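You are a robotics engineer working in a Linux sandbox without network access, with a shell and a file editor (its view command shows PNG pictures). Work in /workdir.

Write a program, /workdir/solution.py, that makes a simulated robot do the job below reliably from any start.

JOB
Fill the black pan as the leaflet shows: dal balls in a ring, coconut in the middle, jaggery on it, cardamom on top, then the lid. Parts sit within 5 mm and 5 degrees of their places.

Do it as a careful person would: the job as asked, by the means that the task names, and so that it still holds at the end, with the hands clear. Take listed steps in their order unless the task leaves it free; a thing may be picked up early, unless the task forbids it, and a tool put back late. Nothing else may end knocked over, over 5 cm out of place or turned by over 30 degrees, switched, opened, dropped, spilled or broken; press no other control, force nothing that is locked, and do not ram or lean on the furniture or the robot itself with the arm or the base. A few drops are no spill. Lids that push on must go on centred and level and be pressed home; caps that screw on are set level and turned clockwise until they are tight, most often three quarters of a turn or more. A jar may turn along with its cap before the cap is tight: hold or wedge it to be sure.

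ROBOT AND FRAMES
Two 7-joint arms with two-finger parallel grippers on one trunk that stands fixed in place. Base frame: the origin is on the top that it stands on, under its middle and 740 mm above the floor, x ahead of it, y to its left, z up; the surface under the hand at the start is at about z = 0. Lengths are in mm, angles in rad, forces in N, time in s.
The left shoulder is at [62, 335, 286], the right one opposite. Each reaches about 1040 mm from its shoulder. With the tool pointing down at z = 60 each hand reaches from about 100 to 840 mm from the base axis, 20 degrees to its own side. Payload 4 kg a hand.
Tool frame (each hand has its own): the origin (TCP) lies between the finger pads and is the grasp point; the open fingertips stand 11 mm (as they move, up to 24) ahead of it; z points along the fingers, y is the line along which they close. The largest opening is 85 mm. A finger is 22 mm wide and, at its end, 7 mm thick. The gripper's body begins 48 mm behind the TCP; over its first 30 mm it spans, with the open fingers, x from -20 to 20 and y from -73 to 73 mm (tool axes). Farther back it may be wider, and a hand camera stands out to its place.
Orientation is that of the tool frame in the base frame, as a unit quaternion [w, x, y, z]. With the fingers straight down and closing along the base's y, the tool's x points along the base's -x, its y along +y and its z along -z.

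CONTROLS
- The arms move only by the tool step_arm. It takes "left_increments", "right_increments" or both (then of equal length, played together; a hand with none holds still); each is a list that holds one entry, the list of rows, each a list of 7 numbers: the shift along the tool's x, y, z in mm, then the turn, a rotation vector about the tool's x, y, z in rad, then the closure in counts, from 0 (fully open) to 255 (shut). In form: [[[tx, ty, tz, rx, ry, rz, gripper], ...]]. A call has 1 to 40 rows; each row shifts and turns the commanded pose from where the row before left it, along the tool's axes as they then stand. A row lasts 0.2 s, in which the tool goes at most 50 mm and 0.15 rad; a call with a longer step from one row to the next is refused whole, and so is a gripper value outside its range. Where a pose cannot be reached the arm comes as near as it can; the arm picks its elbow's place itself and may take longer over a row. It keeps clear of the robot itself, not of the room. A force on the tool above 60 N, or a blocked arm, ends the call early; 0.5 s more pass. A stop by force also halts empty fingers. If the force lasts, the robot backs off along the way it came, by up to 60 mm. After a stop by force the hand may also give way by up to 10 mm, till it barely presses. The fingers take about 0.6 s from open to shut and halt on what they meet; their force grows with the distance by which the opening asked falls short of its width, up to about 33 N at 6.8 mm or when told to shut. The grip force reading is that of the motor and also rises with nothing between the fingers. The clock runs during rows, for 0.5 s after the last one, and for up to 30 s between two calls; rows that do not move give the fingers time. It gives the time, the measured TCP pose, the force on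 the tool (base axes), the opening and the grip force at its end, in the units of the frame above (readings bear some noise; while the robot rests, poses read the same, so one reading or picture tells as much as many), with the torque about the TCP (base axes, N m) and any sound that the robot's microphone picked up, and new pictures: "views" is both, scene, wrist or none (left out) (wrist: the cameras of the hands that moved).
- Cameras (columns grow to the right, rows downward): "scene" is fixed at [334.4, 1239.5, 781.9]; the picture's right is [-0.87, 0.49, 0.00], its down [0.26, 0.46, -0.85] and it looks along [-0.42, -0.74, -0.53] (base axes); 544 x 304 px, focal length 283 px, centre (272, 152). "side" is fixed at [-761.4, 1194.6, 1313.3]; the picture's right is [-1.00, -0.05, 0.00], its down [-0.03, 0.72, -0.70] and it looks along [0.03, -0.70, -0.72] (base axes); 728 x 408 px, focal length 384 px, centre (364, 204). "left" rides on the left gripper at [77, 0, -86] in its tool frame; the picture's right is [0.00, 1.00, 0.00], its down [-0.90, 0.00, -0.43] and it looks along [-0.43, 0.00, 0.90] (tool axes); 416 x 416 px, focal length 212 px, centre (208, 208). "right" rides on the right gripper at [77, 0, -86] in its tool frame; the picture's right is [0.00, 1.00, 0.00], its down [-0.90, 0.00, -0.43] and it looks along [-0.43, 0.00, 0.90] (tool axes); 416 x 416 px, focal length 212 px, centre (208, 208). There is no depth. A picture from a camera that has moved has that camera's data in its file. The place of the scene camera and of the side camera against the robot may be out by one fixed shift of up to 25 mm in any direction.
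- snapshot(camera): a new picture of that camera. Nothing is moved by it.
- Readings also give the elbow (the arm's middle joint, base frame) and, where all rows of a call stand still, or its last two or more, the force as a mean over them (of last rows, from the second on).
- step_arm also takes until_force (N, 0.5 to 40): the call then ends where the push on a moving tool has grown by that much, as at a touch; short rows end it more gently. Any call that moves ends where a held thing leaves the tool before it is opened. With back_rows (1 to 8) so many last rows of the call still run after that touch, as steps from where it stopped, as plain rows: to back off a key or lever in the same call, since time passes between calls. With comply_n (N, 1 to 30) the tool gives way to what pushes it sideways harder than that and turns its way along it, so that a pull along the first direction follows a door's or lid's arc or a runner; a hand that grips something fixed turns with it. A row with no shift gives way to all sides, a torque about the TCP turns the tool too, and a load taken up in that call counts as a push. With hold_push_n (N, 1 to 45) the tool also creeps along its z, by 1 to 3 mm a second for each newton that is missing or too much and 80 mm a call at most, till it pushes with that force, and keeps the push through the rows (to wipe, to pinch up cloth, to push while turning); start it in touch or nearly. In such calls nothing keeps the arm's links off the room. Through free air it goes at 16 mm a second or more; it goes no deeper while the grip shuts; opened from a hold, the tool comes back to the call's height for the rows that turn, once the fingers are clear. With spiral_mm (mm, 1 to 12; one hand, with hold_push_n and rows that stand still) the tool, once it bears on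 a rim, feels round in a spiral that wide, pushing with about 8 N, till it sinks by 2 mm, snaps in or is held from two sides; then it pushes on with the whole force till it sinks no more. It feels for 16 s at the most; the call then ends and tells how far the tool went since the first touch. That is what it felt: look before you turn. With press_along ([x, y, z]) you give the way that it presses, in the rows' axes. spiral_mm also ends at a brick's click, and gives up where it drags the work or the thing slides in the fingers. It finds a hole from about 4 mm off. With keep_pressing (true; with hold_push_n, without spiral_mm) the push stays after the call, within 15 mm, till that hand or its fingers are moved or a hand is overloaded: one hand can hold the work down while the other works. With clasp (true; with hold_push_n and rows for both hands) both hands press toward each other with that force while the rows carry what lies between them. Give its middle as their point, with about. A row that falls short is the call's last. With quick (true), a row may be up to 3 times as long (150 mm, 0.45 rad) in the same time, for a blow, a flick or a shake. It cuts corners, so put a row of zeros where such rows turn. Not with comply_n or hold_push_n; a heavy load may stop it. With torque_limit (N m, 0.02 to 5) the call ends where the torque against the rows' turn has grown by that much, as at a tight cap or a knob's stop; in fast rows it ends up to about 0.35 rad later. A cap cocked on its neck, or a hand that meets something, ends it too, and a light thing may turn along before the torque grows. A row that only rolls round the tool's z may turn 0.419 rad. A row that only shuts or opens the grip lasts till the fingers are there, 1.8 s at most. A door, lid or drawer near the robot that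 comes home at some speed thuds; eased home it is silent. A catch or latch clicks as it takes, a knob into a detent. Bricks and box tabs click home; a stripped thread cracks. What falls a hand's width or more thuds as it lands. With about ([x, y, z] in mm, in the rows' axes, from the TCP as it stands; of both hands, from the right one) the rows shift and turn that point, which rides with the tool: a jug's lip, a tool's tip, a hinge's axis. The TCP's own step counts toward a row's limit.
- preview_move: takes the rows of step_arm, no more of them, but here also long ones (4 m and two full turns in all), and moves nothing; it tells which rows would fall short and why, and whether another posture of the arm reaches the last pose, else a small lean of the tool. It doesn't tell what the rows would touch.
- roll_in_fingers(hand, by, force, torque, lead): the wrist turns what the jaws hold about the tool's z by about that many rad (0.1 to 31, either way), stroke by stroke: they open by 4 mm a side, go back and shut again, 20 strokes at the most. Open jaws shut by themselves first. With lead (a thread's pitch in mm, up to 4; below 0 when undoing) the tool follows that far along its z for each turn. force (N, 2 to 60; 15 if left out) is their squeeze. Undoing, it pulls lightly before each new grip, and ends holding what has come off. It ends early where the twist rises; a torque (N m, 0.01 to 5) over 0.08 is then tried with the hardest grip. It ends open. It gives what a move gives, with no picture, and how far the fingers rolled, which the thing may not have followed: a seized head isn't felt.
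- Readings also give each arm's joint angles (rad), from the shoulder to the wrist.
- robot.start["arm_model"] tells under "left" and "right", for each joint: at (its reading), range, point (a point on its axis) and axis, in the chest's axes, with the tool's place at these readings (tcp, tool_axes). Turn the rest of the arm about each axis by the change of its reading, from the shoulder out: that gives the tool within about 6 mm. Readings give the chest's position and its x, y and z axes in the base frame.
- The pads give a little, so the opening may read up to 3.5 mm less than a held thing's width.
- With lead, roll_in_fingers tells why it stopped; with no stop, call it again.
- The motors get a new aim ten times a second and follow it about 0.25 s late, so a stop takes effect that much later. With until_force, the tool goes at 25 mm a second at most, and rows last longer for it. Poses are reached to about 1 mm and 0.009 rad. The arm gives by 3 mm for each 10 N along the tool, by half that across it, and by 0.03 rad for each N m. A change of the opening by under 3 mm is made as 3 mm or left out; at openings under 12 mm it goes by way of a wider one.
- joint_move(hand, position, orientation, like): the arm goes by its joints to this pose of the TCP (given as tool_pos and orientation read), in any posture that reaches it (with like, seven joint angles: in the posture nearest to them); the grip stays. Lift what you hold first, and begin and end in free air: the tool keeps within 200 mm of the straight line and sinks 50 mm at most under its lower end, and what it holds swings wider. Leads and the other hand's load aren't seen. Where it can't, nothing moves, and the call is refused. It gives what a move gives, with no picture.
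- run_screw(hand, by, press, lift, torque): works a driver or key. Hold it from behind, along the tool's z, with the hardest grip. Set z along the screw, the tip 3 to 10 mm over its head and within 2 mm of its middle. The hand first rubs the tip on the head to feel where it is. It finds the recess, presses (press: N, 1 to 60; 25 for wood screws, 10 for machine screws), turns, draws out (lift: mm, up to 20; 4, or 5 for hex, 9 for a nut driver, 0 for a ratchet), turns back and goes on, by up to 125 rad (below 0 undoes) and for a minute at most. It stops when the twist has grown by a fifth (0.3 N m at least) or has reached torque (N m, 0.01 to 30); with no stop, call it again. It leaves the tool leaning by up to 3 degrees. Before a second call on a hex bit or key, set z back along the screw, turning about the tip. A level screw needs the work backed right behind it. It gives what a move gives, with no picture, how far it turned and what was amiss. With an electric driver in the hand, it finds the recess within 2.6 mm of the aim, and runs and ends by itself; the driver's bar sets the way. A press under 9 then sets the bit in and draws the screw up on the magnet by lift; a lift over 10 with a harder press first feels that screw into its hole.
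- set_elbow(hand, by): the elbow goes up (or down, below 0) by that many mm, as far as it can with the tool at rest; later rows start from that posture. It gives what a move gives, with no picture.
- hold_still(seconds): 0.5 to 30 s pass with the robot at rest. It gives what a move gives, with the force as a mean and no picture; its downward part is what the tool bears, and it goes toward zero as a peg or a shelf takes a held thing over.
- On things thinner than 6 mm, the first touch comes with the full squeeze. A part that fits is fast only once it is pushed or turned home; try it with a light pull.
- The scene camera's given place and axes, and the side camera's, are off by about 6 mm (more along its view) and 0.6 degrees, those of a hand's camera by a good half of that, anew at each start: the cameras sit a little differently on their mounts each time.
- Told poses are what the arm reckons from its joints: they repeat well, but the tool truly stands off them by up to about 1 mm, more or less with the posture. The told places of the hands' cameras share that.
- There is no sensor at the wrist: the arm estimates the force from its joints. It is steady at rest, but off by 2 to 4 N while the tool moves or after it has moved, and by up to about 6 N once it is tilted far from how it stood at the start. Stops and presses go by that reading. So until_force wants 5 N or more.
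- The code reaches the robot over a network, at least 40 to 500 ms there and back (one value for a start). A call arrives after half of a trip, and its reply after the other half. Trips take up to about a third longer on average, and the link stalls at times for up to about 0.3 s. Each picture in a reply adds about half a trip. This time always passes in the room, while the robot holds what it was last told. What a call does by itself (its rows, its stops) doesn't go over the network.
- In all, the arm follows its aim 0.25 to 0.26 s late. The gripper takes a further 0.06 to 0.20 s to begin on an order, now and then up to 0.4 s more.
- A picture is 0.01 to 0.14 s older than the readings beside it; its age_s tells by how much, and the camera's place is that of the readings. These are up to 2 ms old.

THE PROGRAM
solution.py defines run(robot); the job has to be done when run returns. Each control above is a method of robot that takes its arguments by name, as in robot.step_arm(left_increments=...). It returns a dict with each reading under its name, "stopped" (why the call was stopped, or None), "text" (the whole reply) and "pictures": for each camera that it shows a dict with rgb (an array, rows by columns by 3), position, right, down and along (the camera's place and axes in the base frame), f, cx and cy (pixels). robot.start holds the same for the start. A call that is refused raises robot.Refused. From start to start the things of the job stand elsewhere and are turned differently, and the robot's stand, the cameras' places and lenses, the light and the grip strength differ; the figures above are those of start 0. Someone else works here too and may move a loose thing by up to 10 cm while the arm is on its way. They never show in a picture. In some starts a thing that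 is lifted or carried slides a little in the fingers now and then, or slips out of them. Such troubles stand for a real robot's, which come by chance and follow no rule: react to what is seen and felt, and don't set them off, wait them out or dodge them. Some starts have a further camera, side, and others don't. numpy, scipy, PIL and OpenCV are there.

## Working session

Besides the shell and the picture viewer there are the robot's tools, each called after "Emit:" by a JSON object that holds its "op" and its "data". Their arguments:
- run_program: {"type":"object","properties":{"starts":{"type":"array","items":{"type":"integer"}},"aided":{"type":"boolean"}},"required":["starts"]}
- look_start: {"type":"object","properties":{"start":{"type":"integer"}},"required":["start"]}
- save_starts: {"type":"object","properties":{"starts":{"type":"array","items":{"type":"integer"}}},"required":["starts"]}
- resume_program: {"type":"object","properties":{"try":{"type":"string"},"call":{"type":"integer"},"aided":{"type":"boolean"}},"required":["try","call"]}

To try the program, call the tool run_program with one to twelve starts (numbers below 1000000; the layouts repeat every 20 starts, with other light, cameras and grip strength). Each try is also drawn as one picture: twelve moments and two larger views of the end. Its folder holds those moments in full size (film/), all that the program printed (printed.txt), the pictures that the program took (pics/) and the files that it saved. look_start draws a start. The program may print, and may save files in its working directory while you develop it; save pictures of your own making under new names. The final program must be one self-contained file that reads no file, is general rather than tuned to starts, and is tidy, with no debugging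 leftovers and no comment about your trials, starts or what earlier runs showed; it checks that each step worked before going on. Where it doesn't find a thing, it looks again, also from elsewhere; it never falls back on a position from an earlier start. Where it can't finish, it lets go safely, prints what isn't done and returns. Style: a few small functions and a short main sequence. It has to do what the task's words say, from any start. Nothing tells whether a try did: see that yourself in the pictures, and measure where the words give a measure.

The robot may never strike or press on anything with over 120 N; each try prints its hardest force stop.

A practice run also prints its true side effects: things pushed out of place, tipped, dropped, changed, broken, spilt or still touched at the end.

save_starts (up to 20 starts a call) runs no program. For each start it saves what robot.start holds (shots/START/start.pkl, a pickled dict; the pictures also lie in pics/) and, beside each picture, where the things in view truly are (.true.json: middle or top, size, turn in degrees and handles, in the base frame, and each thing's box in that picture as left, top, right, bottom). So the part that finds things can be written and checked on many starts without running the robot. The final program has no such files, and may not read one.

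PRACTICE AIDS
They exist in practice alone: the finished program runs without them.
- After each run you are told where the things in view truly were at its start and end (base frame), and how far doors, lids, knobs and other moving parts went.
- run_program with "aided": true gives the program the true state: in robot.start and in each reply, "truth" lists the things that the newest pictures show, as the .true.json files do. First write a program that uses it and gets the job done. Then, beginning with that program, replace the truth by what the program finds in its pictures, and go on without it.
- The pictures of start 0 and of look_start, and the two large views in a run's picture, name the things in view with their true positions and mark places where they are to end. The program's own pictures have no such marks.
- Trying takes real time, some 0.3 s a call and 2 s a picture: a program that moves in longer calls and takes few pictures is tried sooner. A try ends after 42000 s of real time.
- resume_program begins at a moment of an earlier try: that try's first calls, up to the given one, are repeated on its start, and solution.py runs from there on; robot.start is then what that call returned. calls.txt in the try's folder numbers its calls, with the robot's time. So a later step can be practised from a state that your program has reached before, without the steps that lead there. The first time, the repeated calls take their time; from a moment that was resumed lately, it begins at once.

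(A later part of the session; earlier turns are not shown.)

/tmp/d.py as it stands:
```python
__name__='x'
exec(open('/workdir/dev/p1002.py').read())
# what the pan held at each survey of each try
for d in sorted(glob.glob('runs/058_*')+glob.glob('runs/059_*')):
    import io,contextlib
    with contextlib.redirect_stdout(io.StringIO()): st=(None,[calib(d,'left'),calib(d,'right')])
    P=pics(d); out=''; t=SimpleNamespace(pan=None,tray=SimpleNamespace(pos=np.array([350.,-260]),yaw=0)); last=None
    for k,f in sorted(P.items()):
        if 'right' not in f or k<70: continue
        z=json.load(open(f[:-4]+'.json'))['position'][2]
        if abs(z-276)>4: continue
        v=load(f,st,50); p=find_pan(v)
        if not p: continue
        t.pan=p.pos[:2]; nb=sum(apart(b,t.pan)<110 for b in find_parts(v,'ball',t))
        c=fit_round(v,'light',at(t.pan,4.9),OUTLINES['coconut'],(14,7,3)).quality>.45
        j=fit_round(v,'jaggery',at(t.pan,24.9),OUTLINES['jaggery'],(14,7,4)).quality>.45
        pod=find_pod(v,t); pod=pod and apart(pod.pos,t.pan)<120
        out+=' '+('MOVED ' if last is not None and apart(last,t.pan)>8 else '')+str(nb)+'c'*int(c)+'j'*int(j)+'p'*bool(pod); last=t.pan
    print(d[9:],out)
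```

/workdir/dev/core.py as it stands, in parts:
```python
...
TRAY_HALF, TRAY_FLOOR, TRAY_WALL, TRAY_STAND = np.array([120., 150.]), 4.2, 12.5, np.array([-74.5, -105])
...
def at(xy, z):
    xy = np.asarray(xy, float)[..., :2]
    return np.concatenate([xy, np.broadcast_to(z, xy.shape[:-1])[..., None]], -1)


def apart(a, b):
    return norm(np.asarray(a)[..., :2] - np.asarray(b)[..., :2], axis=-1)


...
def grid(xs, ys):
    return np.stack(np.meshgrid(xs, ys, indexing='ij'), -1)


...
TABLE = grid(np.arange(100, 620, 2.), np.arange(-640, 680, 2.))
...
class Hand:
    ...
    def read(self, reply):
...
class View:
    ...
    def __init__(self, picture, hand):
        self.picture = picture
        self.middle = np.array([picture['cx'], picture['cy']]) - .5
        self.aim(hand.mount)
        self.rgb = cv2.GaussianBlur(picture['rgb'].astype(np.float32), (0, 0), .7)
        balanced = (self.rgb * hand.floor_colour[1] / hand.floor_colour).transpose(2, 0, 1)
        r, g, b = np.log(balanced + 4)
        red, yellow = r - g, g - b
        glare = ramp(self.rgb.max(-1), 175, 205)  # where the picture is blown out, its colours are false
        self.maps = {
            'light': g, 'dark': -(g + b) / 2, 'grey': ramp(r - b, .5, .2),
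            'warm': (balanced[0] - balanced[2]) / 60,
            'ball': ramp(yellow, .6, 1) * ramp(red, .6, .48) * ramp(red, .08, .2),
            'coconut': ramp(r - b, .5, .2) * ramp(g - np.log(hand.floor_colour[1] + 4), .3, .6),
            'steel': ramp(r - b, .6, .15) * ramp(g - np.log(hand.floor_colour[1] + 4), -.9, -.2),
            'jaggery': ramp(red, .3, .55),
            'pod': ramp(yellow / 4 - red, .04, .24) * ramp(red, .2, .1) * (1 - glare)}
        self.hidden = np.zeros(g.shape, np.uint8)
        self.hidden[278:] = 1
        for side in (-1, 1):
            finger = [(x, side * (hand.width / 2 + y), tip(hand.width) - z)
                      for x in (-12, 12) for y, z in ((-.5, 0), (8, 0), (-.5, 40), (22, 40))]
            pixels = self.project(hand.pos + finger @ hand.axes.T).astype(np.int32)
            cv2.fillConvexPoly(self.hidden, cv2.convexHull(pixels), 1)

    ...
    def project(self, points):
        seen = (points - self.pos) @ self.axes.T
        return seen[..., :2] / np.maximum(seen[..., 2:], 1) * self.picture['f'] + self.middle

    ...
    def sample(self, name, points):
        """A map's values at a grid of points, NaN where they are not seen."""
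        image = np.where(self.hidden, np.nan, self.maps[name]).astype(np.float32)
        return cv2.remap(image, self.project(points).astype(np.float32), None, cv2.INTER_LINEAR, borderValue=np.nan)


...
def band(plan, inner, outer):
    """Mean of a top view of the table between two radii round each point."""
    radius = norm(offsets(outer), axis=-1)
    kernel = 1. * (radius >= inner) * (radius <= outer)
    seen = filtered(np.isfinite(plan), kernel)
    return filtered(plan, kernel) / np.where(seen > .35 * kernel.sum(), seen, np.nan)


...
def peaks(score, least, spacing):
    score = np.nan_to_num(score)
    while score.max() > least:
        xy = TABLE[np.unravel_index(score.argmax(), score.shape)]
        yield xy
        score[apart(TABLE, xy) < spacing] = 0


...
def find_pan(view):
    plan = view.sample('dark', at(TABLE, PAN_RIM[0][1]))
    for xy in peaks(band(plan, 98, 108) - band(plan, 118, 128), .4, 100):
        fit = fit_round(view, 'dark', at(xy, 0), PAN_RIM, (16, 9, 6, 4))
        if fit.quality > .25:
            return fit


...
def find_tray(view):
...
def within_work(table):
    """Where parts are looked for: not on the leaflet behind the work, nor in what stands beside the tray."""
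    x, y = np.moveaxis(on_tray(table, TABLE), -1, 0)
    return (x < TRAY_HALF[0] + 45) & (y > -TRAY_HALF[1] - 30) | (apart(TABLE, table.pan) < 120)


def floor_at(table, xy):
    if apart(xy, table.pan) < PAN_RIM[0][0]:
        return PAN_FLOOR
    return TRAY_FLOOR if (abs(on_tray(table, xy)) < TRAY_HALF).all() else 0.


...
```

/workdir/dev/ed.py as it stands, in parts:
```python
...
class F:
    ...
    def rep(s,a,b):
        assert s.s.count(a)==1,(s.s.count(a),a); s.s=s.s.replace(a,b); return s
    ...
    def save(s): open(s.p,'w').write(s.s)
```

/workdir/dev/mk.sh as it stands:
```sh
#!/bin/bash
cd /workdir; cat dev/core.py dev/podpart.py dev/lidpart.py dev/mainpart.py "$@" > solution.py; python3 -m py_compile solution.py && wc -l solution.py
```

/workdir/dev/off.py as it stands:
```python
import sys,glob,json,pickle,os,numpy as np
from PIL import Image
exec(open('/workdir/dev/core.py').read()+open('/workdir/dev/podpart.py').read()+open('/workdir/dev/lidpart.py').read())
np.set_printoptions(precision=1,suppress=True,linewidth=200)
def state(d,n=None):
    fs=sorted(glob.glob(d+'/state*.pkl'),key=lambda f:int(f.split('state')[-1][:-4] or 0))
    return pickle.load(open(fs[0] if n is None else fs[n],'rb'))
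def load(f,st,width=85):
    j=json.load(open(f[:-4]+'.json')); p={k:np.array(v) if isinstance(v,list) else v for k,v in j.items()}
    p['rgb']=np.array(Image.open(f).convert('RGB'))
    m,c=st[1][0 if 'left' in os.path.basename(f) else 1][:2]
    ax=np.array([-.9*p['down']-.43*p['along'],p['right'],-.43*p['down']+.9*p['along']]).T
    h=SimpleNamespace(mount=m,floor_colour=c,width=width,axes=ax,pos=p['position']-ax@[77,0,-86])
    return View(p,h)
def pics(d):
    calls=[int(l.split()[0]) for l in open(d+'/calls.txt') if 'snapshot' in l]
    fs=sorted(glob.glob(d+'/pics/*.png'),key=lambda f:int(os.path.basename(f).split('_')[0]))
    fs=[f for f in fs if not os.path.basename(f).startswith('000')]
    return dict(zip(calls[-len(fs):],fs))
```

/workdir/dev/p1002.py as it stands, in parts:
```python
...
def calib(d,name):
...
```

```bash
cd /workdir && sed -n 335,592p dev/core.py
```

```text
    whole = np.isfinite(fall).all(1)
    fall = np.nan_to_num(abs(fall) if either else fall)
    best = fall.max(1, keepdims=True)
    close = abs(np.arange(fall.shape[1]) - fall.argmax(1)[:, None]) <= 2 * span
    weight = np.maximum(fall - .7 * best, 0) * close + 1e-9
    return weight @ steps[span:-span] / weight.sum(1), best[:, 0] * whole


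def robust_solve(rows, values, weight):
    share = weight
    for _ in range(8):
        change = np.linalg.solve(rows.T * share @ rows + 1e-3 * np.eye(rows.shape[1]), rows.T * share @ values)
        share = weight / (1 + (values - rows @ change) ** 2)
    return change, share


def fit_round(view, name, base, shape, reaches, least=.1, either=False):
    """Fit the outline of an upright round thing, starting from where its base is thought to be."""
    base, grown = np.array(base, float), 0
    radii, heights = np.array(shape, float).T
    for reach in reaches:
        outermost = (((ROUND @ (base - view.pos)[:2])[:, None] + radii) / (view.pos[2] - base[2] - heights)).argmax(1)
        points = base + at(ROUND * (radii[outermost, None] + grown), heights[outermost])
        offset, strength = edges(view, name, points, ROUND, reach, either)
        change, share = robust_solve(np.r_[at(ROUND, 1), [[0, 0, 1]]], np.r_[offset, -grown], np.r_[strength > least, 3.])
        base[:2] += change[:2]
        grown += change[2]
    found = points + at(ROUND * offset[:, None], 0)
    return SimpleNamespace(pos=base, grown=grown, quality=share[:-1].mean(), points=found[share[:-1] > .3])


def find_pan(view):
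    plan = view.sample('dark', at(TABLE, PAN_RIM[0][1]))
    for xy in peaks(band(plan, 98, 108) - band(plan, 118, 128), .4, 100):
        fit = fit_round(view, 'dark', at(xy, 0), PAN_RIM, (16, 9, 6, 4))
        if fit.quality > .25:
            return fit


def find_handle(view, pan):
    """Direction of the pan's handle: a dark bar with lighter table on both sides."""
    angles, radii = rad(np.arange(360.)), np.arange(155, 250, 6.)[:, None]
    beside = [view.sample('dark', at(pan[:2] + unit(angles) * radii[..., None] + unit(angles + PI / 2) * side, 42))
              for side in (-5, 5, -19, 19)]
    score = np.nansum(np.minimum(*beside[:2]) - np.maximum(*beside[2:]), 0) / len(radii)
    angle = angles[score.argmax()]
    (left, sharp_left), (right, sharp_right) = (
        edges(view, 'dark', at(pan[:2] + unit(angle) * radii + normal * 12, 42), normal + 0 * radii, 7)
        for normal in (unit(angle + PI / 2), unit(angle - PI / 2)))
    good = np.minimum(sharp_left, sharp_right) > .1
    if score.max() > .45 and good.sum() > 5:
        return angle + np.median(((left - right) / 2 / radii[:, 0])[good])


def find_tray(view):
    plan, scores = view.sample('grey', at(TABLE, 12)) - .5, {}
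    for yaw in rad(np.arange(-18, 19, 6)):
        outside = (abs(turned(offsets(200), -yaw)) - TRAY_HALF).max(-1)
        inner, outer = 1. * (abs(outside + 13) < 9), 1. * (abs(outside - 12) < 8)
        scores[yaw] = filtered(plan, (inner - outer) / inner.sum())
    yaw = max(scores, key=lambda key: scores[key].max())
    xy = next(peaks(scores[yaw], .45, 100), None)
    if xy is None:
        return None
    sides = np.repeat(unit(np.arange(4) * PI / 2), 15, 0)
    border = (sides + np.tile(np.linspace(-.8, .8, 15), 4)[:, None] * sides[:, ::-1]) * TRAY_HALF
    for reach in (14, 7, 5):
        normals, points = turned(sides, yaw), turned(border, yaw)
        offset, strength = edges(view, 'grey', at(xy + points, 12), normals, reach)
        lever = (turned(points, PI / 2) * normals).sum(1) / 100
        change, share = robust_solve(np.c_[normals, lever, np.ones(60)], offset, 1. * (strength > .08))
        xy, yaw = xy + change[:2], yaw + change[2] / 100
    return SimpleNamespace(pos=xy, yaw=yaw) if share.mean() > .35 else None


def fit_part(view, kind, base):
    if kind == 'coconut':
        return fit_round(view, 'light', base, OUTLINES[kind], (4, 3, 2.5), .03, either=True)
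    rough = fit_round(view, kind, base, OUTLINES[kind], (7, 5))
    fine = fit_round(view, 'warm', rough.pos, OUTLINES[kind], (3.5, 3.5), .04)
    return fine if rough.quality > .3 and fine.quality > .4 else rough


def find_parts(view, kind, table):
    """Where parts of a kind stand, the clearest first."""
    points = at(TABLE, TRAY_FLOOR + 17)
    if kind == 'coconut':
        score = ring_score(view.sample('light', points), 26) * band(view.sample('grey', points), 0, 22)
    else:
        plan = view.sample(kind, points) - (kind == 'jaggery') * view.sample('ball', points)
        score = band(plan, 0, 16) - band(plan, 28, 34)
    fits = [fit_part(view, kind, at(xy, floor_at(table, xy))) for xy in peaks(score * within_work(table), .45, 35)]
    least = .6 if kind == 'coconut' else .4
    return [fit.pos for fit in sorted(fits, key=lambda fit: -fit.quality) if fit.quality > least and abs(fit.grown) < 4]


def find_stray(view, kind, table, region):
    """A patch of a part's colour that no upright part accounts for."""
    score = band(view.sample(kind, at(TABLE, 25)), 0, 8) * region
    for other, pos in table.loose + table.in_pan:
        score[apart(TABLE, pos) < 36 * (other == kind)] = 0
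    return next(peaks(score, .8, 40), None)


def is_smooth(views, top):
    """Whether a ball is smooth round this point, as it is on its flat base and nowhere else."""
    around = grid(*[np.arange(-12, 12.1, .5)] * 2)
    patch = np.nan_to_num(np.mean([view.sample('light', top + at(around, 0)) for view in views], 0))
    inside = norm(around, axis=-1) < 9
    light, plane = cv2.GaussianBlur(patch, (0, 0), 1.6)[inside], at(around[inside], 1)
    return np.std(light - plane @ np.linalg.lstsq(plane, light, rcond=None)[0]) < .034


def fit_toppled(views, kind, xy, floor):
    """Middle and upward axis of a part that lies anyhow, from its outlines in several views."""
    part, outlines = PARTS[kind], []
    shape = part.shape if kind == 'coconut' else OUTLINES[kind]
    cloud = np.concatenate([at(ROUND * radius, z - part.height / 2) for radius, z in shape])
    for view in views:
        mask = cv2.morphologyEx(((view.maps[kind] > .5) > view.hidden).astype(np.uint8), cv2.MORPH_OPEN, np.ones((7, 7)))
        count, labels, _, middles = cv2.connectedComponentsWithStats(mask)
        if count > 1:
            nearest = 1 + apart(middles[1:], view.project(at(xy, 25))).argmin()
            outlines.append((view, (np.argwhere(labels == nearest)[:, ::-1] @ ROUND.T).max(0)))
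    if len(outlines) < 2:
        return None

    def misfit(x):
        points = x[:3] + cloud @ rot(*x[3:], 0).T
        gaps = [(view.project(points) @ ROUND.T).max(0) - outline for view, outline in outlines]
        return np.concatenate(gaps + [np.full(8, points[:, 2].min() - floor - 1)])
    best = min((least_squares(misfit, np.r_[xy, 25, tilt * direction], loss='cauchy', x_scale=[1, 1, 1, .05, .05], max_nfev=30)
                for tilt in (.4, 1.5, 2.8) for direction in ROUND[::18]), key=lambda fit: fit.cost)
    axis = rot(*best.x[3:], 0)[:, 2]
    if kind != 'jaggery':
        axis = axis * np.sign(axis[2])
    if kind == 'ball' and (axis[2] < .9 or is_smooth(views, at(best.x, floor + part.height))):
        axis = -axis  # a ball that comes to rest on a slant has its base uppermost
    if apart(best.x, xy) < 30 and np.median(abs(best.fun)) < 2.5:
        return SimpleNamespace(pos=best.x[:3], tilt=np.arccos(axis[2]), towards=np.arctan2(axis[1], axis[0]))


def fit_pod(view, xy, floor):
    """The cardamom's middle and the direction of its long axis, from its green patch."""
    around = grid(*[np.arange(-22, 22.1, .4)] * 2)
    green = np.nan_to_num(view.sample('pod', at(xy[:2] + around, floor + 4)))
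    count, labels, stats, _ = cv2.connectedComponentsWithStats((green > .3).astype(np.uint8))
    if count < 2:
        return None
    weight = green * (labels == 1 + stats[1:, cv2.CC_STAT_AREA].argmax())
    middle = (around * weight[..., None]).sum((0, 1)) / weight.sum()
    moment = (((around - middle) @ [1, 1j]) ** 2 * weight).sum()
    if 35 < weight.sum() * .4 ** 2 < 260:
        return SimpleNamespace(pos=at(xy[:2] + middle, floor), axis=np.angle(moment) / 2)


def find_pod(view, table):
    plan = view.sample('pod', at(TABLE, TRAY_FLOOR + 4))
    for xy in peaks((band(plan, 0, 4) - band(plan, 14, 20)) * within_work(table), .3, 30):
        pod = fit_pod(view, xy, floor_at(table, xy))
        if pod:
            return pod


def fit_lid(views, pos, tilt=(0, 0), reaches=(9, 5, 4), tilt_slack=.08):
    """Fit the middle and the tilt of the lid to the outer edge of its steel ring; a slight tilt counts as none."""
    start = pose = np.r_[pos, tilt]

    def ring(radius=LID_RADIUS):
        return pose[:3] + at(ROUND * radius, 0) @ rot(*pose[3:], 0).T

    def misfit(x):
        normal = rot(*x[3:], 0)[:, 2]
        points = [eye + rays * ((x[:3] - eye) @ normal / (rays @ normal))[:, None] for eye, rays in seen]
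        return np.r_[norm(np.concatenate(points) - x[:3], axis=1) - LID_RADIUS, (x - start)[2:] / [8, tilt_slack, tilt_slack]]
    limits = np.r_[np.full(3, np.inf), 6 * tilt_slack, 6 * tilt_slack]
    for reach in reaches:
        seen = []
        for view in views:
            offset, strength = edges(view, 'steel', ring(), ROUND, reach)
            seen.append((view.pos, (ring() + at(ROUND * offset[:, None], 0) - view.pos)[strength > .2]))
        pose = least_squares(misfit, pose, bounds=(-limits, limits), loss='cauchy', f_scale=reach / 5, x_scale='jac').x
    if norm(pose[3:]) < rad(4.5) and tilt_slack > 1e-4:
        return fit_lid(views, pose[:3], reaches=reaches[-1:], tilt_slack=1e-4)
    steel = np.array([view.sample('steel', ring(112)[None]) for view in views])
    quality = (abs(misfit(pose)[:-3]) < 1.5).sum() / len(ROUND) / len(views) * ((steel > .5).sum() > 2 * (steel < .5).sum())
    return SimpleNamespace(pos=pose[:3], tilt=pose[3:].round(2), quality=quality)


def find_lid(views):
    """The lid, whether it lies on the table, leans on the pan or covers it."""
    fits = []
    for z in (LID_LYING, 32, LID_SEATED):
        plans = [view.sample('steel', at(TABLE, z)) for view in views]
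        score = sum(band(plan, 108, 119) - band(plan, 124, 132) / 2 - band(plan, 94, 102) / 2 for plan in plans) / len(views)
        fits += [fit_lid(views, at(xy, z), reaches=(18, 10, 5, 4)) for xy in islice(peaks(score, .12, 25), 2)]
    return max((fit for fit in fits if fit.quality > .4), key=lambda fit: fit.quality, default=None)


# ---------------------------------------------------------------- what is known of the table

def on_tray(table, xy):
    return turned(np.asarray(xy)[..., :2] - table.tray.pos, -table.tray.yaw)


def from_tray(table, xy):
    return table.tray.pos + turned(xy, table.tray.yaw)


def within_work(table):
    """Where parts are looked for: not on the leaflet behind the work, nor in what stands beside the tray."""
    x, y = np.moveaxis(on_tray(table, TABLE), -1, 0)
    return (x < TRAY_HALF[0] + 45) & (y > -TRAY_HALF[1] - 30) | (apart(TABLE, table.pan) < 120)


def floor_at(table, xy):
    if apart(xy, table.pan) < PAN_RIM[0][0]:
        return PAN_FLOOR
    return TRAY_FLOOR if (abs(on_tray(table, xy)) < TRAY_HALF).all() else 0.


def place_of(table, step):
    """Where the base of this step's part belongs."""
    if step < 6:
        return at(table.pan + RING_RADIUS * unit(table.handle + RING_TURN + step * PI / 3), PAN_FLOOR)
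    return at(table.pan, PAN_FLOOR + sum(PARTS[kind].height for kind in STEPS[6:step]))


def obstacles(table, besides):
    """Points on the tops of all that the hand must miss, leaving out the part at `besides`."""
    line = np.linspace(-1, 1, 120)[:, None]
    frame_line = np.concatenate([side + line * side[::-1] for side in unit(np.arange(4) * PI / 2)])
    points = [at(from_tray(table, frame_line * (TRAY_HALF - inset)), TRAY_WALL) for inset in (0, 4.5)]
    points.append(at(from_tray(table, TRAY_STAND + 14.5 * ROUND), 17))
    points += [at(from_tray(table, line * [150, 0] - [0, TRAY_HALF[1] + gap]), z) for gap, z in ((37, 80), (65, 115))]
    points += [at(table.pan + radius * ROUND, z) for radius, z in ((100, 8), (107, 28), (114, 50), (118, 50))]
    points.append(at(table.pan + unit(table.handle) * (195 + 75 * line), 55))
    for kind, pos in table.loose + table.in_pan:
        if apart(pos, besides) > 12:
            points += [pos + at(ROUND * radius, z + 3) for radius, z in PARTS[kind].shape[::2]]
    if table.pod and apart(table.pod.pos, besides) > 12:
        points.append(table.pod.pos + at(ROUND * POD_LENGTH / 2, POD_WIDTH))
    return np.concatenate(points)


def room(points, tips, axes, opening):
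    """The least gap between the hand, with its fingertips at `tips`, and the points."""
    x, y, z = ((points - tips) @ axes).T
    depth = np.interp(-z, [35, 36, 84, 85], [11, 19.5, 19.5, 38])
    span = np.minimum(opening / 2 + np.interp(-z, [0, 12, 37, 50, 88], [7, 8, 20, 31, 50]), 73)
    camera = np.max([abs(x - 77) - 25, abs(y) - 25, z + 80], 0)
    return min(np.max([abs(x) - depth, abs(y) - span, z], 0).min(), camera.min())


def best_yaw(hand, table, tips, opening, besides, tilt=None, extra=lambda yaw: 0):
    """The yaw that leaves the fingers room, keeps them level and turns the wrist least."""
    points = obstacles(table, besides)
```

```bash
cd /workdir && cat dev/p1002.py; echo ------; cat /tmp/c2.py; echo ------; cat dev/podstat.py; echo -----; cat dev/mainpart.py
```

```text
exec(open('/workdir/dev/off.py').read())
def calib(d,name):
    fs=sorted(glob.glob(d+f'/pics/*_{name}.png'),key=lambda f:int(os.path.basename(f).split('_')[0]))[1:]
    st=(None,[(np.zeros(6),np.full(3,70.))]*2)
    pan=find_pan(load(fs[0],st)).pos[:2]
    views=[load(f,st) for f in fs[1:5]]
    mount=solve_mount(views,pan)
    floor = views[0].project(at(pan + offsets(50), PAN_FLOOR)).astype(int)
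    if mount is None: print("no mount at first attempt",d,name); mount=np.zeros(6)
    return mount,views[0].rgb[floor[..., 1], floor[..., 0]].mean((0, 1))
if __name__=='__main__':
    d='runs/055_start1002'
    st=(None,[calib(d,'left'),calib(d,'right')]); print(st)
    rows=[]
    for n in (289,293,434,458,461,464,468,476,611):
        v=load(f'{d}/pics/{n}_right.png',st,20)
        rows.append(np.vstack([v.picture['rgb'][:300],np.repeat((v.maps['pod'][:300,:,None]*255).astype(np.uint8),3,2)]))
    Image.fromarray(np.vstack([np.hstack(rows[:4]),np.hstack(rows[4:8])])).save('/tmp/sheet.png')
------
__name__='x'
exec(open('/workdir/dev/p1002.py').read())
END={3000:((403,67,-90),[(427,67),(309,-3),(370,103),(370,-36),(309,67),(429,-2)],(367,31),(368,33),(370,32)),
3002:((402,64,-91),[(307,64),(425,-6),(366,99),(366,-40),(427,62),(306,-7)],(365,28),(366,28),(367,28)),
3004:((358,113,-90),[(382,112),(263,114),(382,43),(262,45),(323,147),(322,9)],(321,78),(321,79),(322,76)),
3006:((403,85,-90),[(307,83),(427,17),(367,119),(369,-21),(428,84),(308,14)],(366,49),(366,50),(366,48)),
3008:((411,118,-92),[(435,119),(315,52),(376,154),(374,14),(316,120),(434,49)],(375,85),(375,85),(373,85)),
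3010:((376,180,-88),[(402,111),(282,177),(403,179),(282,107),(339,212),(345,75)],(339,145),(341,144),(342,142)),
3012:((360,151,-92),[(265,152),(383,79),(326,185),(322,47),(385,149),(264,84)],(322,117),(323,116),(326,116)),
3014:((410,65,-90),[(315,63),(436,-4),(374,100),(377,-38),(436,65),(318,-5)],(376,30),(376,31),(376,27)),
3016:((338,203,-91),[(303,238),(301,100),(362,134),(242,136),(363,203),(243,204)],(303,170),(303,169),(303,167)),
3018:((409,74,-90),[(314,75),(433,4),(373,109),(374,-30),(432,74),(313,5)],(374,40),(372,41),(374,37))}
cols=[]
for n,(p,B,co,ja,li) in END.items():
    d=f'runs/059_start{n}'; h=rad(p[2]+135); c=np.array(p[:2])-49.5*unit(h); ring=c+69*unit(h-rad(15)+np.arange(6)*PI/3)
    st=(None,[calib(d,'left'),calib(d,'right')]); P=pics(d)
    kr=max(k for k in P if 'right' in P[k]); v=load(P[kr],st,15); pod=fit_pod(v,c,46.9)
    kl=sorted(k for k in P if 'left' in P[k]); ims=[]
    for k in (kr,kl[-3],kl[-1]):
        w=load(P[k],st,70); G=at(c+grid(np.arange(-37.5,37.5,.5),np.arange(-37.5,37.5,.5)),51)
        im=cv2.remap(w.picture['rgb'],w.project(G).astype(np.float32),None,cv2.INTER_CUBIC)
        im=(255*(im/255.)**.7).astype(np.uint8); cv2.circle(im,(75,75),1,(255,255,255)); ims.append(im)
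    cols.append(np.vstack(ims))
    print(n,'balls max %.1f coconut %.1f jaggery %.1f lid %.1f'%(max(apart(B,q).min() for q in ring),apart(co,c),apart(ja,c),apart(li,c)),
          'pod %.1f mm %.1f deg'%(apart(pod.pos,c),np.degrees(wrap(pod.axis-h-POD_TURN,0,PI))))
Image.fromarray(np.hstack(cols)).save('/tmp/sheet.png')
------
__name__='x'
exec(open('/workdir/dev/p1002.py').read())
import io,contextlib
rows=[]
for d in sorted(glob.glob('runs/04[0-9]_*')+glob.glob('runs/05[0-9]_*')):
    try:
        if glob.glob(d+'/state*.pkl'): st=state(d,-1)
        else:
            with contextlib.redirect_stdout(io.StringIO()): st=(None,[calib(d,'left'),calib(d,'right')])
    except Exception as e: continue
    for f in sorted(glob.glob(d+'/pics/*.png')):
        b=os.path.basename(f)
        if b.startswith('000') or not ('left' in b or 'right' in b): continue
        v=load(f,st,30); c=st[1]['right' in b][1]; bal=v.rgb*c[1]/c
        m=(v.maps['pod']>.5)&(v.hidden==0)
        n,lab,stats,cen=cv2.connectedComponentsWithStats(m.astype(np.uint8))
        for i in np.nonzero(stats[:,4]>=25)[0]:
            if i==0: continue
            px=np.median(bal[lab==i],0); rows.append((f,stats[i,4],*px,*cen[i],v.maps['pod'][lab==i].mean()))
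pickle.dump(rows,open('/tmp/podrows.pkl','wb'))
A=np.array([r[1:] for r in rows]); print(len(A))
H,_,_=np.histogram2d(A[:,2],A[:,2]-A[:,3],[[0,4,6,8,10,12,14,16,20,25,30,40,60,300],[-50,2,3,4,5,6,8,10,14,20,300]]); print(H.astype(int))
-----


# ---------------------------------------------------------------- the job

def prepare(left, right, table):
    for hand in (left, right):
        hand.move(at(hand.pos, 340), 0)
    for hand in (left, right):
        hand.move(np.array([440, 420 * hand.side, 340.]), 0)
        hand.swivel(rad(70))
    calibrate(left, table)
    left.park()
    calibrate(right, table)
    locate_tray(right, table)
    right.home[1] = table.tray.pos[1] - 280


def fill_and_cover(left, right, table):
    for _ in range(5):
        garnish(left, right, table)
        table.step = 9
        right.park()
        if cover(left, table):
            return
    raise Trouble('the lid kept lying askew')


def withdraw(hand):
    """Set down whatever is still held, and take the hand clear of the work."""
    if hand.holding:
        hand.lower(at(hand.pos, 25))
        hand.grip(min(hand.width + 10, 85))
    hand.park()


def run(robot):
    left, right = Hand(robot, 'left'), Hand(robot, 'right')
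    left.other, right.other = right, left
    table = SimpleNamespace(pan=np.array([400., 40]), handle=PI / 4, tray=None, loose=[], in_pan=[], strays=[],
                            undisturbed=[], taken=Counter(), pod=None, pod_upright=False, step=0)
    try:
        prepare(left, right, table)
        fill_and_cover(left, right, table)
    except (Trouble, robot.Refused, ValueError) as reason:
        print(f'Not done: {", ".join(STEPS[table.step:])} ({reason}).')
    for hand in sorted((left, right), key=lambda hand: not hand.holding):
        withdraw(hand)
```

```bash
cd /workdir && cat dev/podpart.py
```

```text
# ---------------------------------------------------------------- the cardamom

def pod_from_above(hand, table, xy):
    """The cardamom near this point, measured with the camera right over it."""
    in_pan = apart(xy, table.pan) < 120
    view = hand.look_at(xy, 100 if in_pan else 145, hand.bearing(xy) + hand.side * rad(70), 0)
    for _ in range(2):
        pod = fit_pod(view, xy, place_of(table, 8)[2] if apart(xy, table.pan) < 18 else floor_at(table, xy))
        if pod is None:
            break
        xy = pod.pos
    return pod


def locate_pod(hand, table):
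    """The cardamom: where it was just seen, else on or near the tray, else hidden behind a ball."""
    pod = table.pod and pod_from_above(hand, table, table.pod.pos)
    pan_views = (hand.look_at(table.pan, 130, hand.bearing(table.pan) - rad(turn), 130) for turn in (30, 100, 170, 240, 310))
    views = chain(tray_views(hand, table), pan_views)
    while not pod and (view := next(views, None)):
        pod = find_pod(view, table)
        pod = pod and (pod_from_above(hand, table, pod.pos) or pod)
    return pod


def plan_pinch(hands, table, pod, failed):
    """The best way to pinch the cardamom with room for the hand; a turn of 0 takes it across its waist."""
    points, plans = obstacles(table, pod.pos), []
    points = points[apart(points, pod.pos) < 130]
    spine = pod.pos[:2] + np.linspace(-9, 9, 7)[:, None, None] * unit(pod.axis)
    leaning = apart(points, spine).min(initial=99) < 4
    along_walls = table.tray.yaw - pod.axis + np.arange(4) * PI / 2
    for hand, turn in product(hands, np.r_[rad(np.arange(0, 360, 15)), along_walls]):
        yaw = hand.wound(pod.axis + turn, pod.pos)
        if abs(hand.twist(yaw, pod.pos) - PI) > rad(168) or apart(pod.pos, hand.shoulder) > LONGEST_REACH:
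            continue
        axes = hand.leaned(pod.pos + [0, 0, 25], frame(yaw))
        opening = np.hypot(POD_LENGTH * np.sin(turn), POD_WIDTH * np.cos(turn)) + 8
        slant = abs(axes[2, :2]) @ [11, opening / 2]
        for shift, rise in product((0, 3, -3, 5.5, -5.5, 8, -8), (0, TRAY_WALL - TRAY_FLOOR, 13) if leaning else [0]):
            tips = pod.pos + at(shift * unit(yaw), rise + slant + (.7 if rise or pod.pos[2] > 10 else -.8))
            gap = room(points, tips + [0, 0, 5], axes, opening)
            cost = (2 * rise + 4 * slant + .6 * abs(shift) + 6 * abs(np.sin(turn)) + 6 * abs(np.sin(2 * turn))
                    + 3 * (hand.side > 0) + 5 * max(3.5 - gap, 0) + abs(hand.twist(yaw, tips) - rad(100)) / 5)
            cost += sum(20 for old in failed if old.hand is hand and norm(old.tips - tips) < 12
                        and abs(wrap(old.yaw - yaw, 0, PI)) < rad(25))
            square = not leaning and abs(np.sin(turn)) < .01 and shift == rise == 0 and slant < .8
            plans.append(SimpleNamespace(hand=hand, tips=tips, pos=tips - axes[:, 2] * tip(POD_WIDTH), yaw=yaw,
                                         tilt=tilt_of(axes, yaw), opening=opening, square=square, gap=gap, cost=cost))
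    if not plans:
        raise Trouble('the cardamom lies out of reach')
    return min(plans, key=lambda plan: plan.cost)


def draw_inward(hand, table, pod):
    """Press a fingertip on a cardamom that lies at the foot of the pan's wall, and draw it away from there."""
    outward = np.arctan2(*(pod.pos[:2] - table.pan)[::-1])
    above = at(table.pan + 88.5 * unit(outward), 115)
    hand.opening = 6
    hand.travel(above, hand.wound(outward + PI / 2, above, PI))
    hand.lower(at(above, PAN_FLOOR + tip(6) + 3))
    hand.play(hand.rows_to(hand.pos - at(24 * unit(outward), 0), hand.yaw, hand.tilt, 2), hold_push_n=5)
    hand.shift(80)


def make_room(hand, table, pod):
    """Make way to a cardamom on the pan's floor by taking out a ball or drawing it off the wall; give its new place."""
    table.pod = pod
    ball = min((pos for kind, pos in table.in_pan if kind == 'ball'), key=lambda pos: apart(pos, pod.pos), default=None)
    if ball is None or apart(ball, pod.pos) > 60 and apart(pod.pos, table.pan) > 85:
        draw_inward(hand, table, pod)
    elif pick(hand, table, 'ball', ball):
        table.loose.append(('ball', set_aside(hand, table, tip(PARTS['ball'].grip) + PARTS['ball'].tips)))
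    survey_pan(hand, table)
    return pod_from_above(hand, table, (table.pod or pod).pos) or pod


def pinch(hand, pos, yaw, tilt, opening):
    hand.other.park()
    hand.opening = opening
    hand.travel(at(pos, max(pos[2] + 30, 115)), yaw, tilt)
    return grasp(hand, pos, [width for width in (15, 5.5) if width < opening - 6], 2)


def view_end_on(right, table):
    """Show the held cardamom to the other camera: the picture, and the place and axes of its cross-section."""
    left, holding, viewing = right.other, (-PI / 2, (0, rad(43))), (PI / 2, (0, rad(47)))
    arrived = right.travel(at(from_tray(table, (60, 30)), 150), *holding)
    middle, across = right.pos + POD_AHEAD * right.axes[:, 2], right.axes.T[[2, 1]]
    place, back = middle - frame(*viewing) @ [77, 0, -36], frame(*viewing) @ [0, 0, -90]
    arrived = arrived and left.travel(place + back, *viewing) and left.move(place, *viewing, step=25)
    view = left.look() if arrived else None
    left.move(left.pos + back, left.yaw, left.tilt)
    left.park()
    right.move(right.pos)
    return view, middle, across


def ridge_side(right, table):
    """0 if the held cardamom's flat belly is down; else the finger that its ridge points to; None if unseen."""
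    view, middle, across = view_end_on(right, table)
    if view is None:
        return None
    around = grid(*[np.arange(-12, 12.1, .2)] * 2)
    section = around[cv2.GaussianBlur(np.nan_to_num(view.sample('pod', middle + around @ across)), (0, 0), 3) > .45]
    if not 25 < len(section) * .2 ** 2 < 75:
        return None
    depths, sideways = np.arange(1, 9, .1), np.arange(-2.2, 2.3, .2)
    profile = np.nan_to_num(view.sample('dark', middle + (np.median(section, 0) + grid(depths, sideways)) @ across))
    edge = depths[(profile[:-6] - profile[6:]).argmax(0)]
    pieces = np.cumsum(abs(np.diff(edge, prepend=edge[0])) > .5)  # a jump in the edge is the side of a finger
    own = pieces == np.bincount(pieces).argmax()
    if own.sum() < 10:
        return None
    bend, slope, _ = np.polyfit(sideways[own] - sideways[own].mean(), edge[own], 2)
    return 0 if abs(slope) < .17 and abs(bend) < .12 else np.copysign(1, -slope)


def roll_over(right, table, side):
    """Pass the cardamom to the left hand, which takes it by its ends and pitches it back onto its belly."""
    left, spot = right.other, free_spot(table)
    yaw = left.bearing(spot) + rad(45)
    set_aside(right, table, POD_RELEASE, yaw + PI - side * PI / 2)
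    right.park()
    pod = pod_from_above(left, table, spot)
    if pod is None:
        return
    yaw, tilt = wrap(pod.axis + PI / 2, yaw, PI), (0, rad(-20))
    axes = frame(yaw, tilt)
    pads, low_corner = axes @ [7.5, 0, tip(POD_LENGTH)], axes @ [11, 0, tip(POD_LENGTH)]
    pos = pod.pos - at(pads, low_corner[2] + .8)
    if pinch(left, pos, yaw, tilt, POD_LENGTH + 8):
        tip_over(left, table, table.pod.pos if table.pod else spot, axes.T @ (pod.pos + [0, 0, 3] - pos), 17, rad(66))


def put_pod(hand, table, allowance):
    """Lay the held cardamom on the jaggery, aiming off by the allowance; tell whether it was still held when let go."""
    for _ in range(3):
        jaggery = [pos for kind, pos in table.in_pan if kind == 'jaggery' and apart(pos, table.pan) < 6]
        middle = np.mean([place_of(table, 8)] + jaggery, 0)[:2]
        target = at(middle + allowance, place_of(table, 8)[2] + tip(POD_WIDTH) + 1.5)
        hand.travel(target + [0, 0, 25], hand.wound(table.handle + POD_TURN, target, PI))
        if pan_stands_still(hand, table):
            break
    held = hand.loaded() and hand.lower(target) < 3
    hand.grip(15)
    hand.shift(30, 10)
    return held


def garnish(left, right, table):
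    """Bring the cardamom upright onto the jaggery, checking all that lies under it each time."""
    failed, regrips = [], 0
    for attempt in range(24):
        left.park()
        fill(right, table)
        table.step, pod = 8, locate_pod(right, table)
        if pod is None:
            continue
        table.pod_upright &= apart(pod.pos, table.pan) < 10
        turn = abs(wrap(pod.axis - table.handle - POD_TURN, 0, PI))
        if table.pod_upright and apart(pod.pos, table.pan) < NEAR and turn < rad(min(2.5 + attempt / 5, 4.5)):
            return
        allowance = np.clip((table.pan - pod.pos[:2]) / 2, -2, 2) * table.pod_upright
        for _ in range(5):
            at_wall = apart(pod.pos, table.pan) > 91
            if pod.pos[2] == PAN_FLOOR and (at_wall or plan_pinch([right, left], table, pod, failed).gap < 1.5):
                pod = make_room(right, table, pod)
        plan = plan_pinch([right, left], table, pod, failed)
        if not pinch(plan.hand, plan.pos, plan.yaw, plan.tilt, plan.opening):
            failed.append(plan)
            continue
        askew = abs(plan.hand.width - POD_SEATED) > 1.1 and regrips < 2 and not table.pod_upright
        if askew or not (plan.square and plan.hand is right) or len(table.in_pan) < 8:
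            regrips += plan.square
            set_aside(plan.hand, table, POD_RELEASE)
            continue
        side, regrips = 0 if table.pod_upright else ridge_side(right, table), 0
        if side == 0:
            table.pod_upright = put_pod(right, table, allowance)
        elif side is None:
            set_aside(right, table, POD_RELEASE)
        else:
            roll_over(right, table, side)
    raise Trouble('the cardamom could not be brought to its place')
```

```bash
cd /workdir && cat dev/off.py && cat dev/ed.py && cat > /tmp/gate.py <<'EOF'
__name__='x'
exec(open('/workdir/dev/p1002.py').read())
import io,contextlib,sys
from multiprocessing import Pool
def fit2(view, xy, floor, gb):
    around = grid(*[np.arange(-22, 22.1, .4)] * 2)
    pts=at(xy[:2] + around, floor + 4)
    green = np.nan_to_num(view.sample('pod', pts))
    count, labels, stats, _ = cv2.connectedComponentsWithStats((green > .3).astype(np.uint8))
    if count < 2: return None
    weight = green * (labels == 1 + stats[1:, cv2.CC_STAT_AREA].argmax())
    middle = (around * weight[..., None]).sum((0, 1)) / weight.sum()
    if 35 < weight.sum() * .16 < 260:
        t=(np.nan_to_num(view.sample('gb',pts))*weight).sum()/weight.sum()
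        return at(xy[:2]+middle,floor),t,weight.sum()*.16
def work(d):
    rows=[]
    try:
        if glob.glob(d+'/state*.pkl'): st=state(d,-1)
        else:
            with contextlib.redirect_stdout(io.StringIO()): st=(None,[calib(d,'left'),calib(d,'right')])
    except Exception as e: return rows
    t=SimpleNamespace(pan=None,tray=None)
    for k,f in sorted(pics(d).items()):
        if k<60 or not('left' in f or 'right' in f): continue
        j=json.load(open(f[:-4]+'.json'))
        if j['along'][2]>-.8: continue
        v=load(f,st,50); c=st[1]['right' in f][1]; bal=v.rgb*c[1]/c; v.maps['gb']=bal[...,1]-bal[...,2]
        p=find_pan(v)
        if p: t.pan=p.pos[:2]
        if t.tray is None: t.tray=find_tray(v)
        if t.pan is None or t.tray is None: continue
        plan = v.sample('pod', at(TABLE, TRAY_FLOOR + 4))
        for xy in islice(peaks((band(plan, 0, 4) - band(plan, 14, 20)) * within_work(t), .3, 30),4):
            r=fit2(v,xy,floor_at(t,xy),0)
            if r: rows.append((f,*v.project(r[0]+[0,0,4]),r[1],r[2],apart(r[0],t.pan)))
    return rows
ds=sorted(glob.glob('runs/04[0-9]_*')+glob.glob('runs/05[0-9]_*'))
with Pool(min(8,os.cpu_count())) as p: R=sum(p.map(work,ds),[])
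pickle.dump(R,open('/tmp/gaterows.pkl','wb'))
T=np.array([r[3] for r in R]); print(len(ds),len(R)); print(np.histogram(T,[-50,0,1,2,2.5,3,3.5,4,5,6,8,10,14,20,300]))
EOF
nproc; timeout 560 python3 /tmp/gate.py
```

```text
import sys,glob,json,pickle,os,numpy as np
from PIL import Image
exec(open('/workdir/dev/core.py').read()+open('/workdir/dev/podpart.py').read()+open('/workdir/dev/lidpart.py').read())
np.set_printoptions(precision=1,suppress=True,linewidth=200)
def state(d,n=None):
    fs=sorted(glob.glob(d+'/state*.pkl'),key=lambda f:int(f.split('state')[-1][:-4] or 0))
    return pickle.load(open(fs[0] if n is None else fs[n],'rb'))
def load(f,st,width=85):
    j=json.load(open(f[:-4]+'.json')); p={k:np.array(v) if isinstance(v,list) else v for k,v in j.items()}
    p['rgb']=np.array(Image.open(f).convert('RGB'))
    m,c=st[1][0 if 'left' in os.path.basename(f) else 1][:2]
    ax=np.array([-.9*p['down']-.43*p['along'],p['right'],-.43*p['down']+.9*p['along']]).T
    h=SimpleNamespace(mount=m,floor_colour=c,width=width,axes=ax,pos=p['position']-ax@[77,0,-86])
    return View(p,h)
def pics(d):
    calls=[int(l.split()[0]) for l in open(d+'/calls.txt') if 'snapshot' in l]
    fs=sorted(glob.glob(d+'/pics/*.png'),key=lambda f:int(os.path.basename(f).split('_')[0]))
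    fs=[f for f in fs if not os.path.basename(f).startswith('000')]
    return dict(zip(calls[-len(fs):],fs))
import sys
class F:
    def __init__(s,p): s.p='/workdir/dev/'+p; s.s=open(s.p).read()
    def rep(s,a,b):
        assert s.s.count(a)==1,(s.s.count(a),a); s.s=s.s.replace(a,b); return s
    def between(s,a,b,new):
        i=s.s.index(a); j=s.s.index(b,i) if b else len(s.s); s.s=s.s[:i]+new+s.s[j:]; return s
    def save(s): open(s.p,'w').write(s.s)
2Traceback (most recent call last):
  File "/tmp/gate.py", line 39, in <module>
    with Pool(min(8,os.cpu_count())) as p: R=sum(p.map(work,ds),[])
                                                 ~~~~~^^^^^^^^^
    return self._map_async(func, iterable, mapstar, chunksize).get()
           ~~~~~~~~~~~~~~~~~~~~~~~~~~~~~~~~~~~~~~~~~~~~~~~~~~~~~~~^^
    raise self._value
    put(task)
    ~~~^^^^^^
    self._send_bytes(_ForkingPickler.dumps(obj))
                     ~~~~~~~~~~~~~~~~~~~~~^^^^^
    cls(buf, protocol).dump(obj)
    ~~~~~~~~~~~~~~~~~~~~~~~^^^^^
_pickle.PicklingError: Can't pickle <function work at 0x7f7afde425c0>: import of module 'x' failed
```

```bash
cd /workdir && sed -i "s/^ds=sorted/__name__='__main__'; work.__module__='__main__'\nds=sorted/" /tmp/gate.py && time timeout 570 python3 /tmp/gate.py
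```

```text
117 3969
(array([  28,  708,  488,   33,   30,   31,   24,   37,   18,   25,   19,   76,  401, 2051]), array([-50. ,   0. ,   1. ,   2. ,   2.5,   3. ,   3.5,   4. ,   5. ,   6. ,   8. ,  10. ,  14. ,  20. , 300. ]))
real	8m6.843s
user	15m3.366s
sys	0m35.751s
```

```bash
cd /workdir && cat > /tmp/gs.py <<'EOF'
import pickle,numpy as np,cv2,random
from PIL import Image
R=pickle.load(open('/tmp/gaterows.pkl','rb')); random.seed(1)
rows=[]
for lo,hi in ((1,2),(2,2.5),(2.5,3),(3,3.5),(3.5,4),(4,5),(5,6),(6,8),(8,10),(10,14)):
    S=[r for r in R if lo<=r[3]<hi]; S=random.sample(S,min(18,len(S))); ims=[]
    for f,x,y,t,a,dist in S:
        im=np.array(Image.open(f).convert('RGB')); im=cv2.getRectSubPix(im,(48,48),(float(x),float(y)))
        im=cv2.resize((255*(im/255.)**.55).astype(np.uint8),(84,84),interpolation=cv2.INTER_CUBIC)
        cv2.putText(im,'%.1f %d'%(t,dist),(1,10),0,.33,(255,255,0)); ims.append(im)
    ims+=[np.zeros((84,84,3),np.uint8)]*(18-len(ims)); rows.append(np.hstack(ims))
Image.fromarray(np.vstack(rows)).save('/tmp/sheet.png')
EOF
python3 /tmp/gs.py
```

```text
(no output)
```

View /tmp/sheet.png

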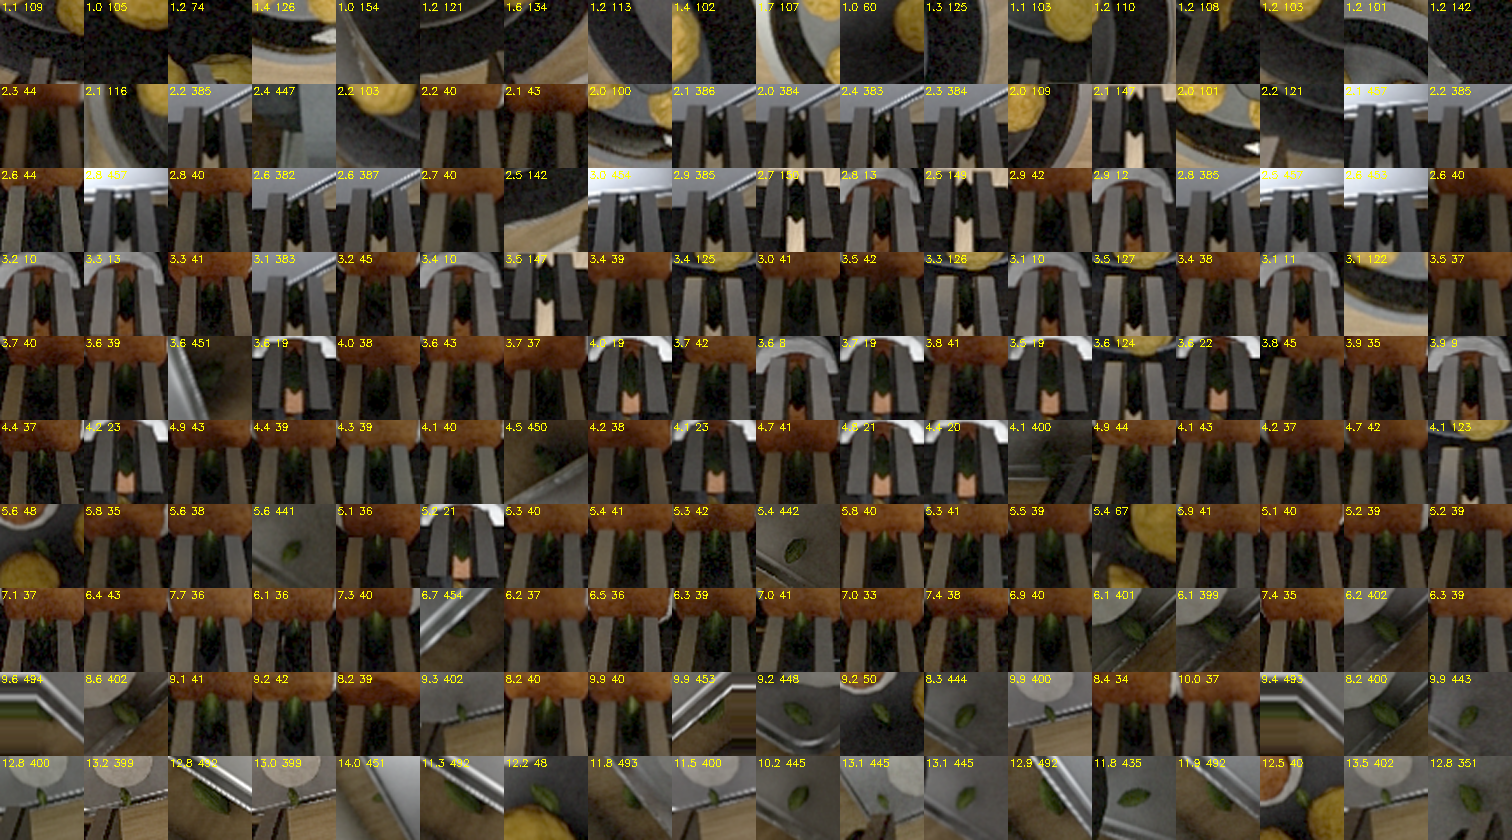

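```bash
cd /workdir && python3 - <<'EOF'
exec(open('dev/ed.py').read())
F('core.py').rep("""            'warm': (balanced[0] - balanced[2]) / 60,
""","""            'warm': (balanced[0] - balanced[2]) / 60, 'tint': balanced[1] - balanced[2],
""").rep("""    green = np.nan_to_num(view.sample('pod', at(xy[:2] + around, floor + 4)))
""","""    green, tint = (np.nan_to_num(view.sample(name, at(xy[:2] + around, floor + 4))) for name in ('pod', 'tint'))
""").rep("""    if 35 < weight.sum() * .4 ** 2 < 260:
""","""    if 35 < weight.sum() * .4 ** 2 < 260 and np.average(tint, weights=weight) > 3:  # grain on black has no tint
""").save()
EOF
dev/mk.sh && diff solution.py dev/final_058.py; timeout 500 python3 /tmp/d.py
```

```text
1215 solution.py
262c262
<             'warm': (balanced[0] - balanced[2]) / 60, 'tint': balanced[1] - balanced[2],
---
>             'warm': (balanced[0] - balanced[2]) / 60,
480c480
<     green, tint = (np.nan_to_num(view.sample(name, at(xy[:2] + around, floor + 4))) for name in ('pod', 'tint'))
---
>     green = np.nan_to_num(view.sample('pod', at(xy[:2] + around, floor + 4)))
487c487
<     if 35 < weight.sum() * .4 ** 2 < 260 and np.average(tint, weights=weight) > 3:  # grain on black has no tint
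---
>     if 35 < weight.sum() * .4 ** 2 < 260:
start2001  1 2 3 3 4 5 6 6c 6cj 6cj 5cj 5cj 5cj 5cj 5cj 5cj 6cj 6cj 6cjp 6cjp
start2003  1 1 2 3 4 5 6 6c 6cj 6cj 6cj 6cjp 6cjp
start2005  1 2 3 4 5 6 6c 6cj 6cj 6cjp
start2007  1 2 3 4 5 6 6c 6cj 6cj 6cj 6cjp
start2009  1 2 3 4 5 6 6c 6cj 6cj 6cj 6cjp
start2011  1 2 3 4 5 6 6 6c 6cj 6cj 6cjp
start2013  1 2 3 4 5 6 6c 6cj 6cj 6cj 6cj 6cjp 6cjp
start2015  1 2 3 4 5 6 6c 6cj 6cjp
start2017  1 2 3 4 5 6 6c 6cj 6cj 6cjp
start2019  1 2 3 3 4 5 6 6c 6cj 6cjp
start3000  1 2 3 4 5 6 6c 6cj 6cj 6cj 6cjp
start3002  1 2 3 4 5 6 6c 6cj 6cjp
start3004  1 1 2 3 4 5 6 6c 6cj 6cj 6cjp
start3006  1 2 3 4 5 6 6c 6cj 6cjp
start3008  1 2 3 4 5 6 6c 6cj 6cj 6cjp
start3010  0 0 0 1 2 3 4 5 6 6c 6cj 6cj 6cj 6cjp 6cjp
start3012  1 2 3 4 5 6 6c 6cj 6cjp
start3014  1 2 3 4 5 6 6c 6cj 6cj 6cj 6cjp
start3016  1 1 2 3 4 5 6 6c 6cj 6cj 6cj 6cjp
start3018  1 2 3 4 4 5 6 6c 6cj 6cj 6cjp
```

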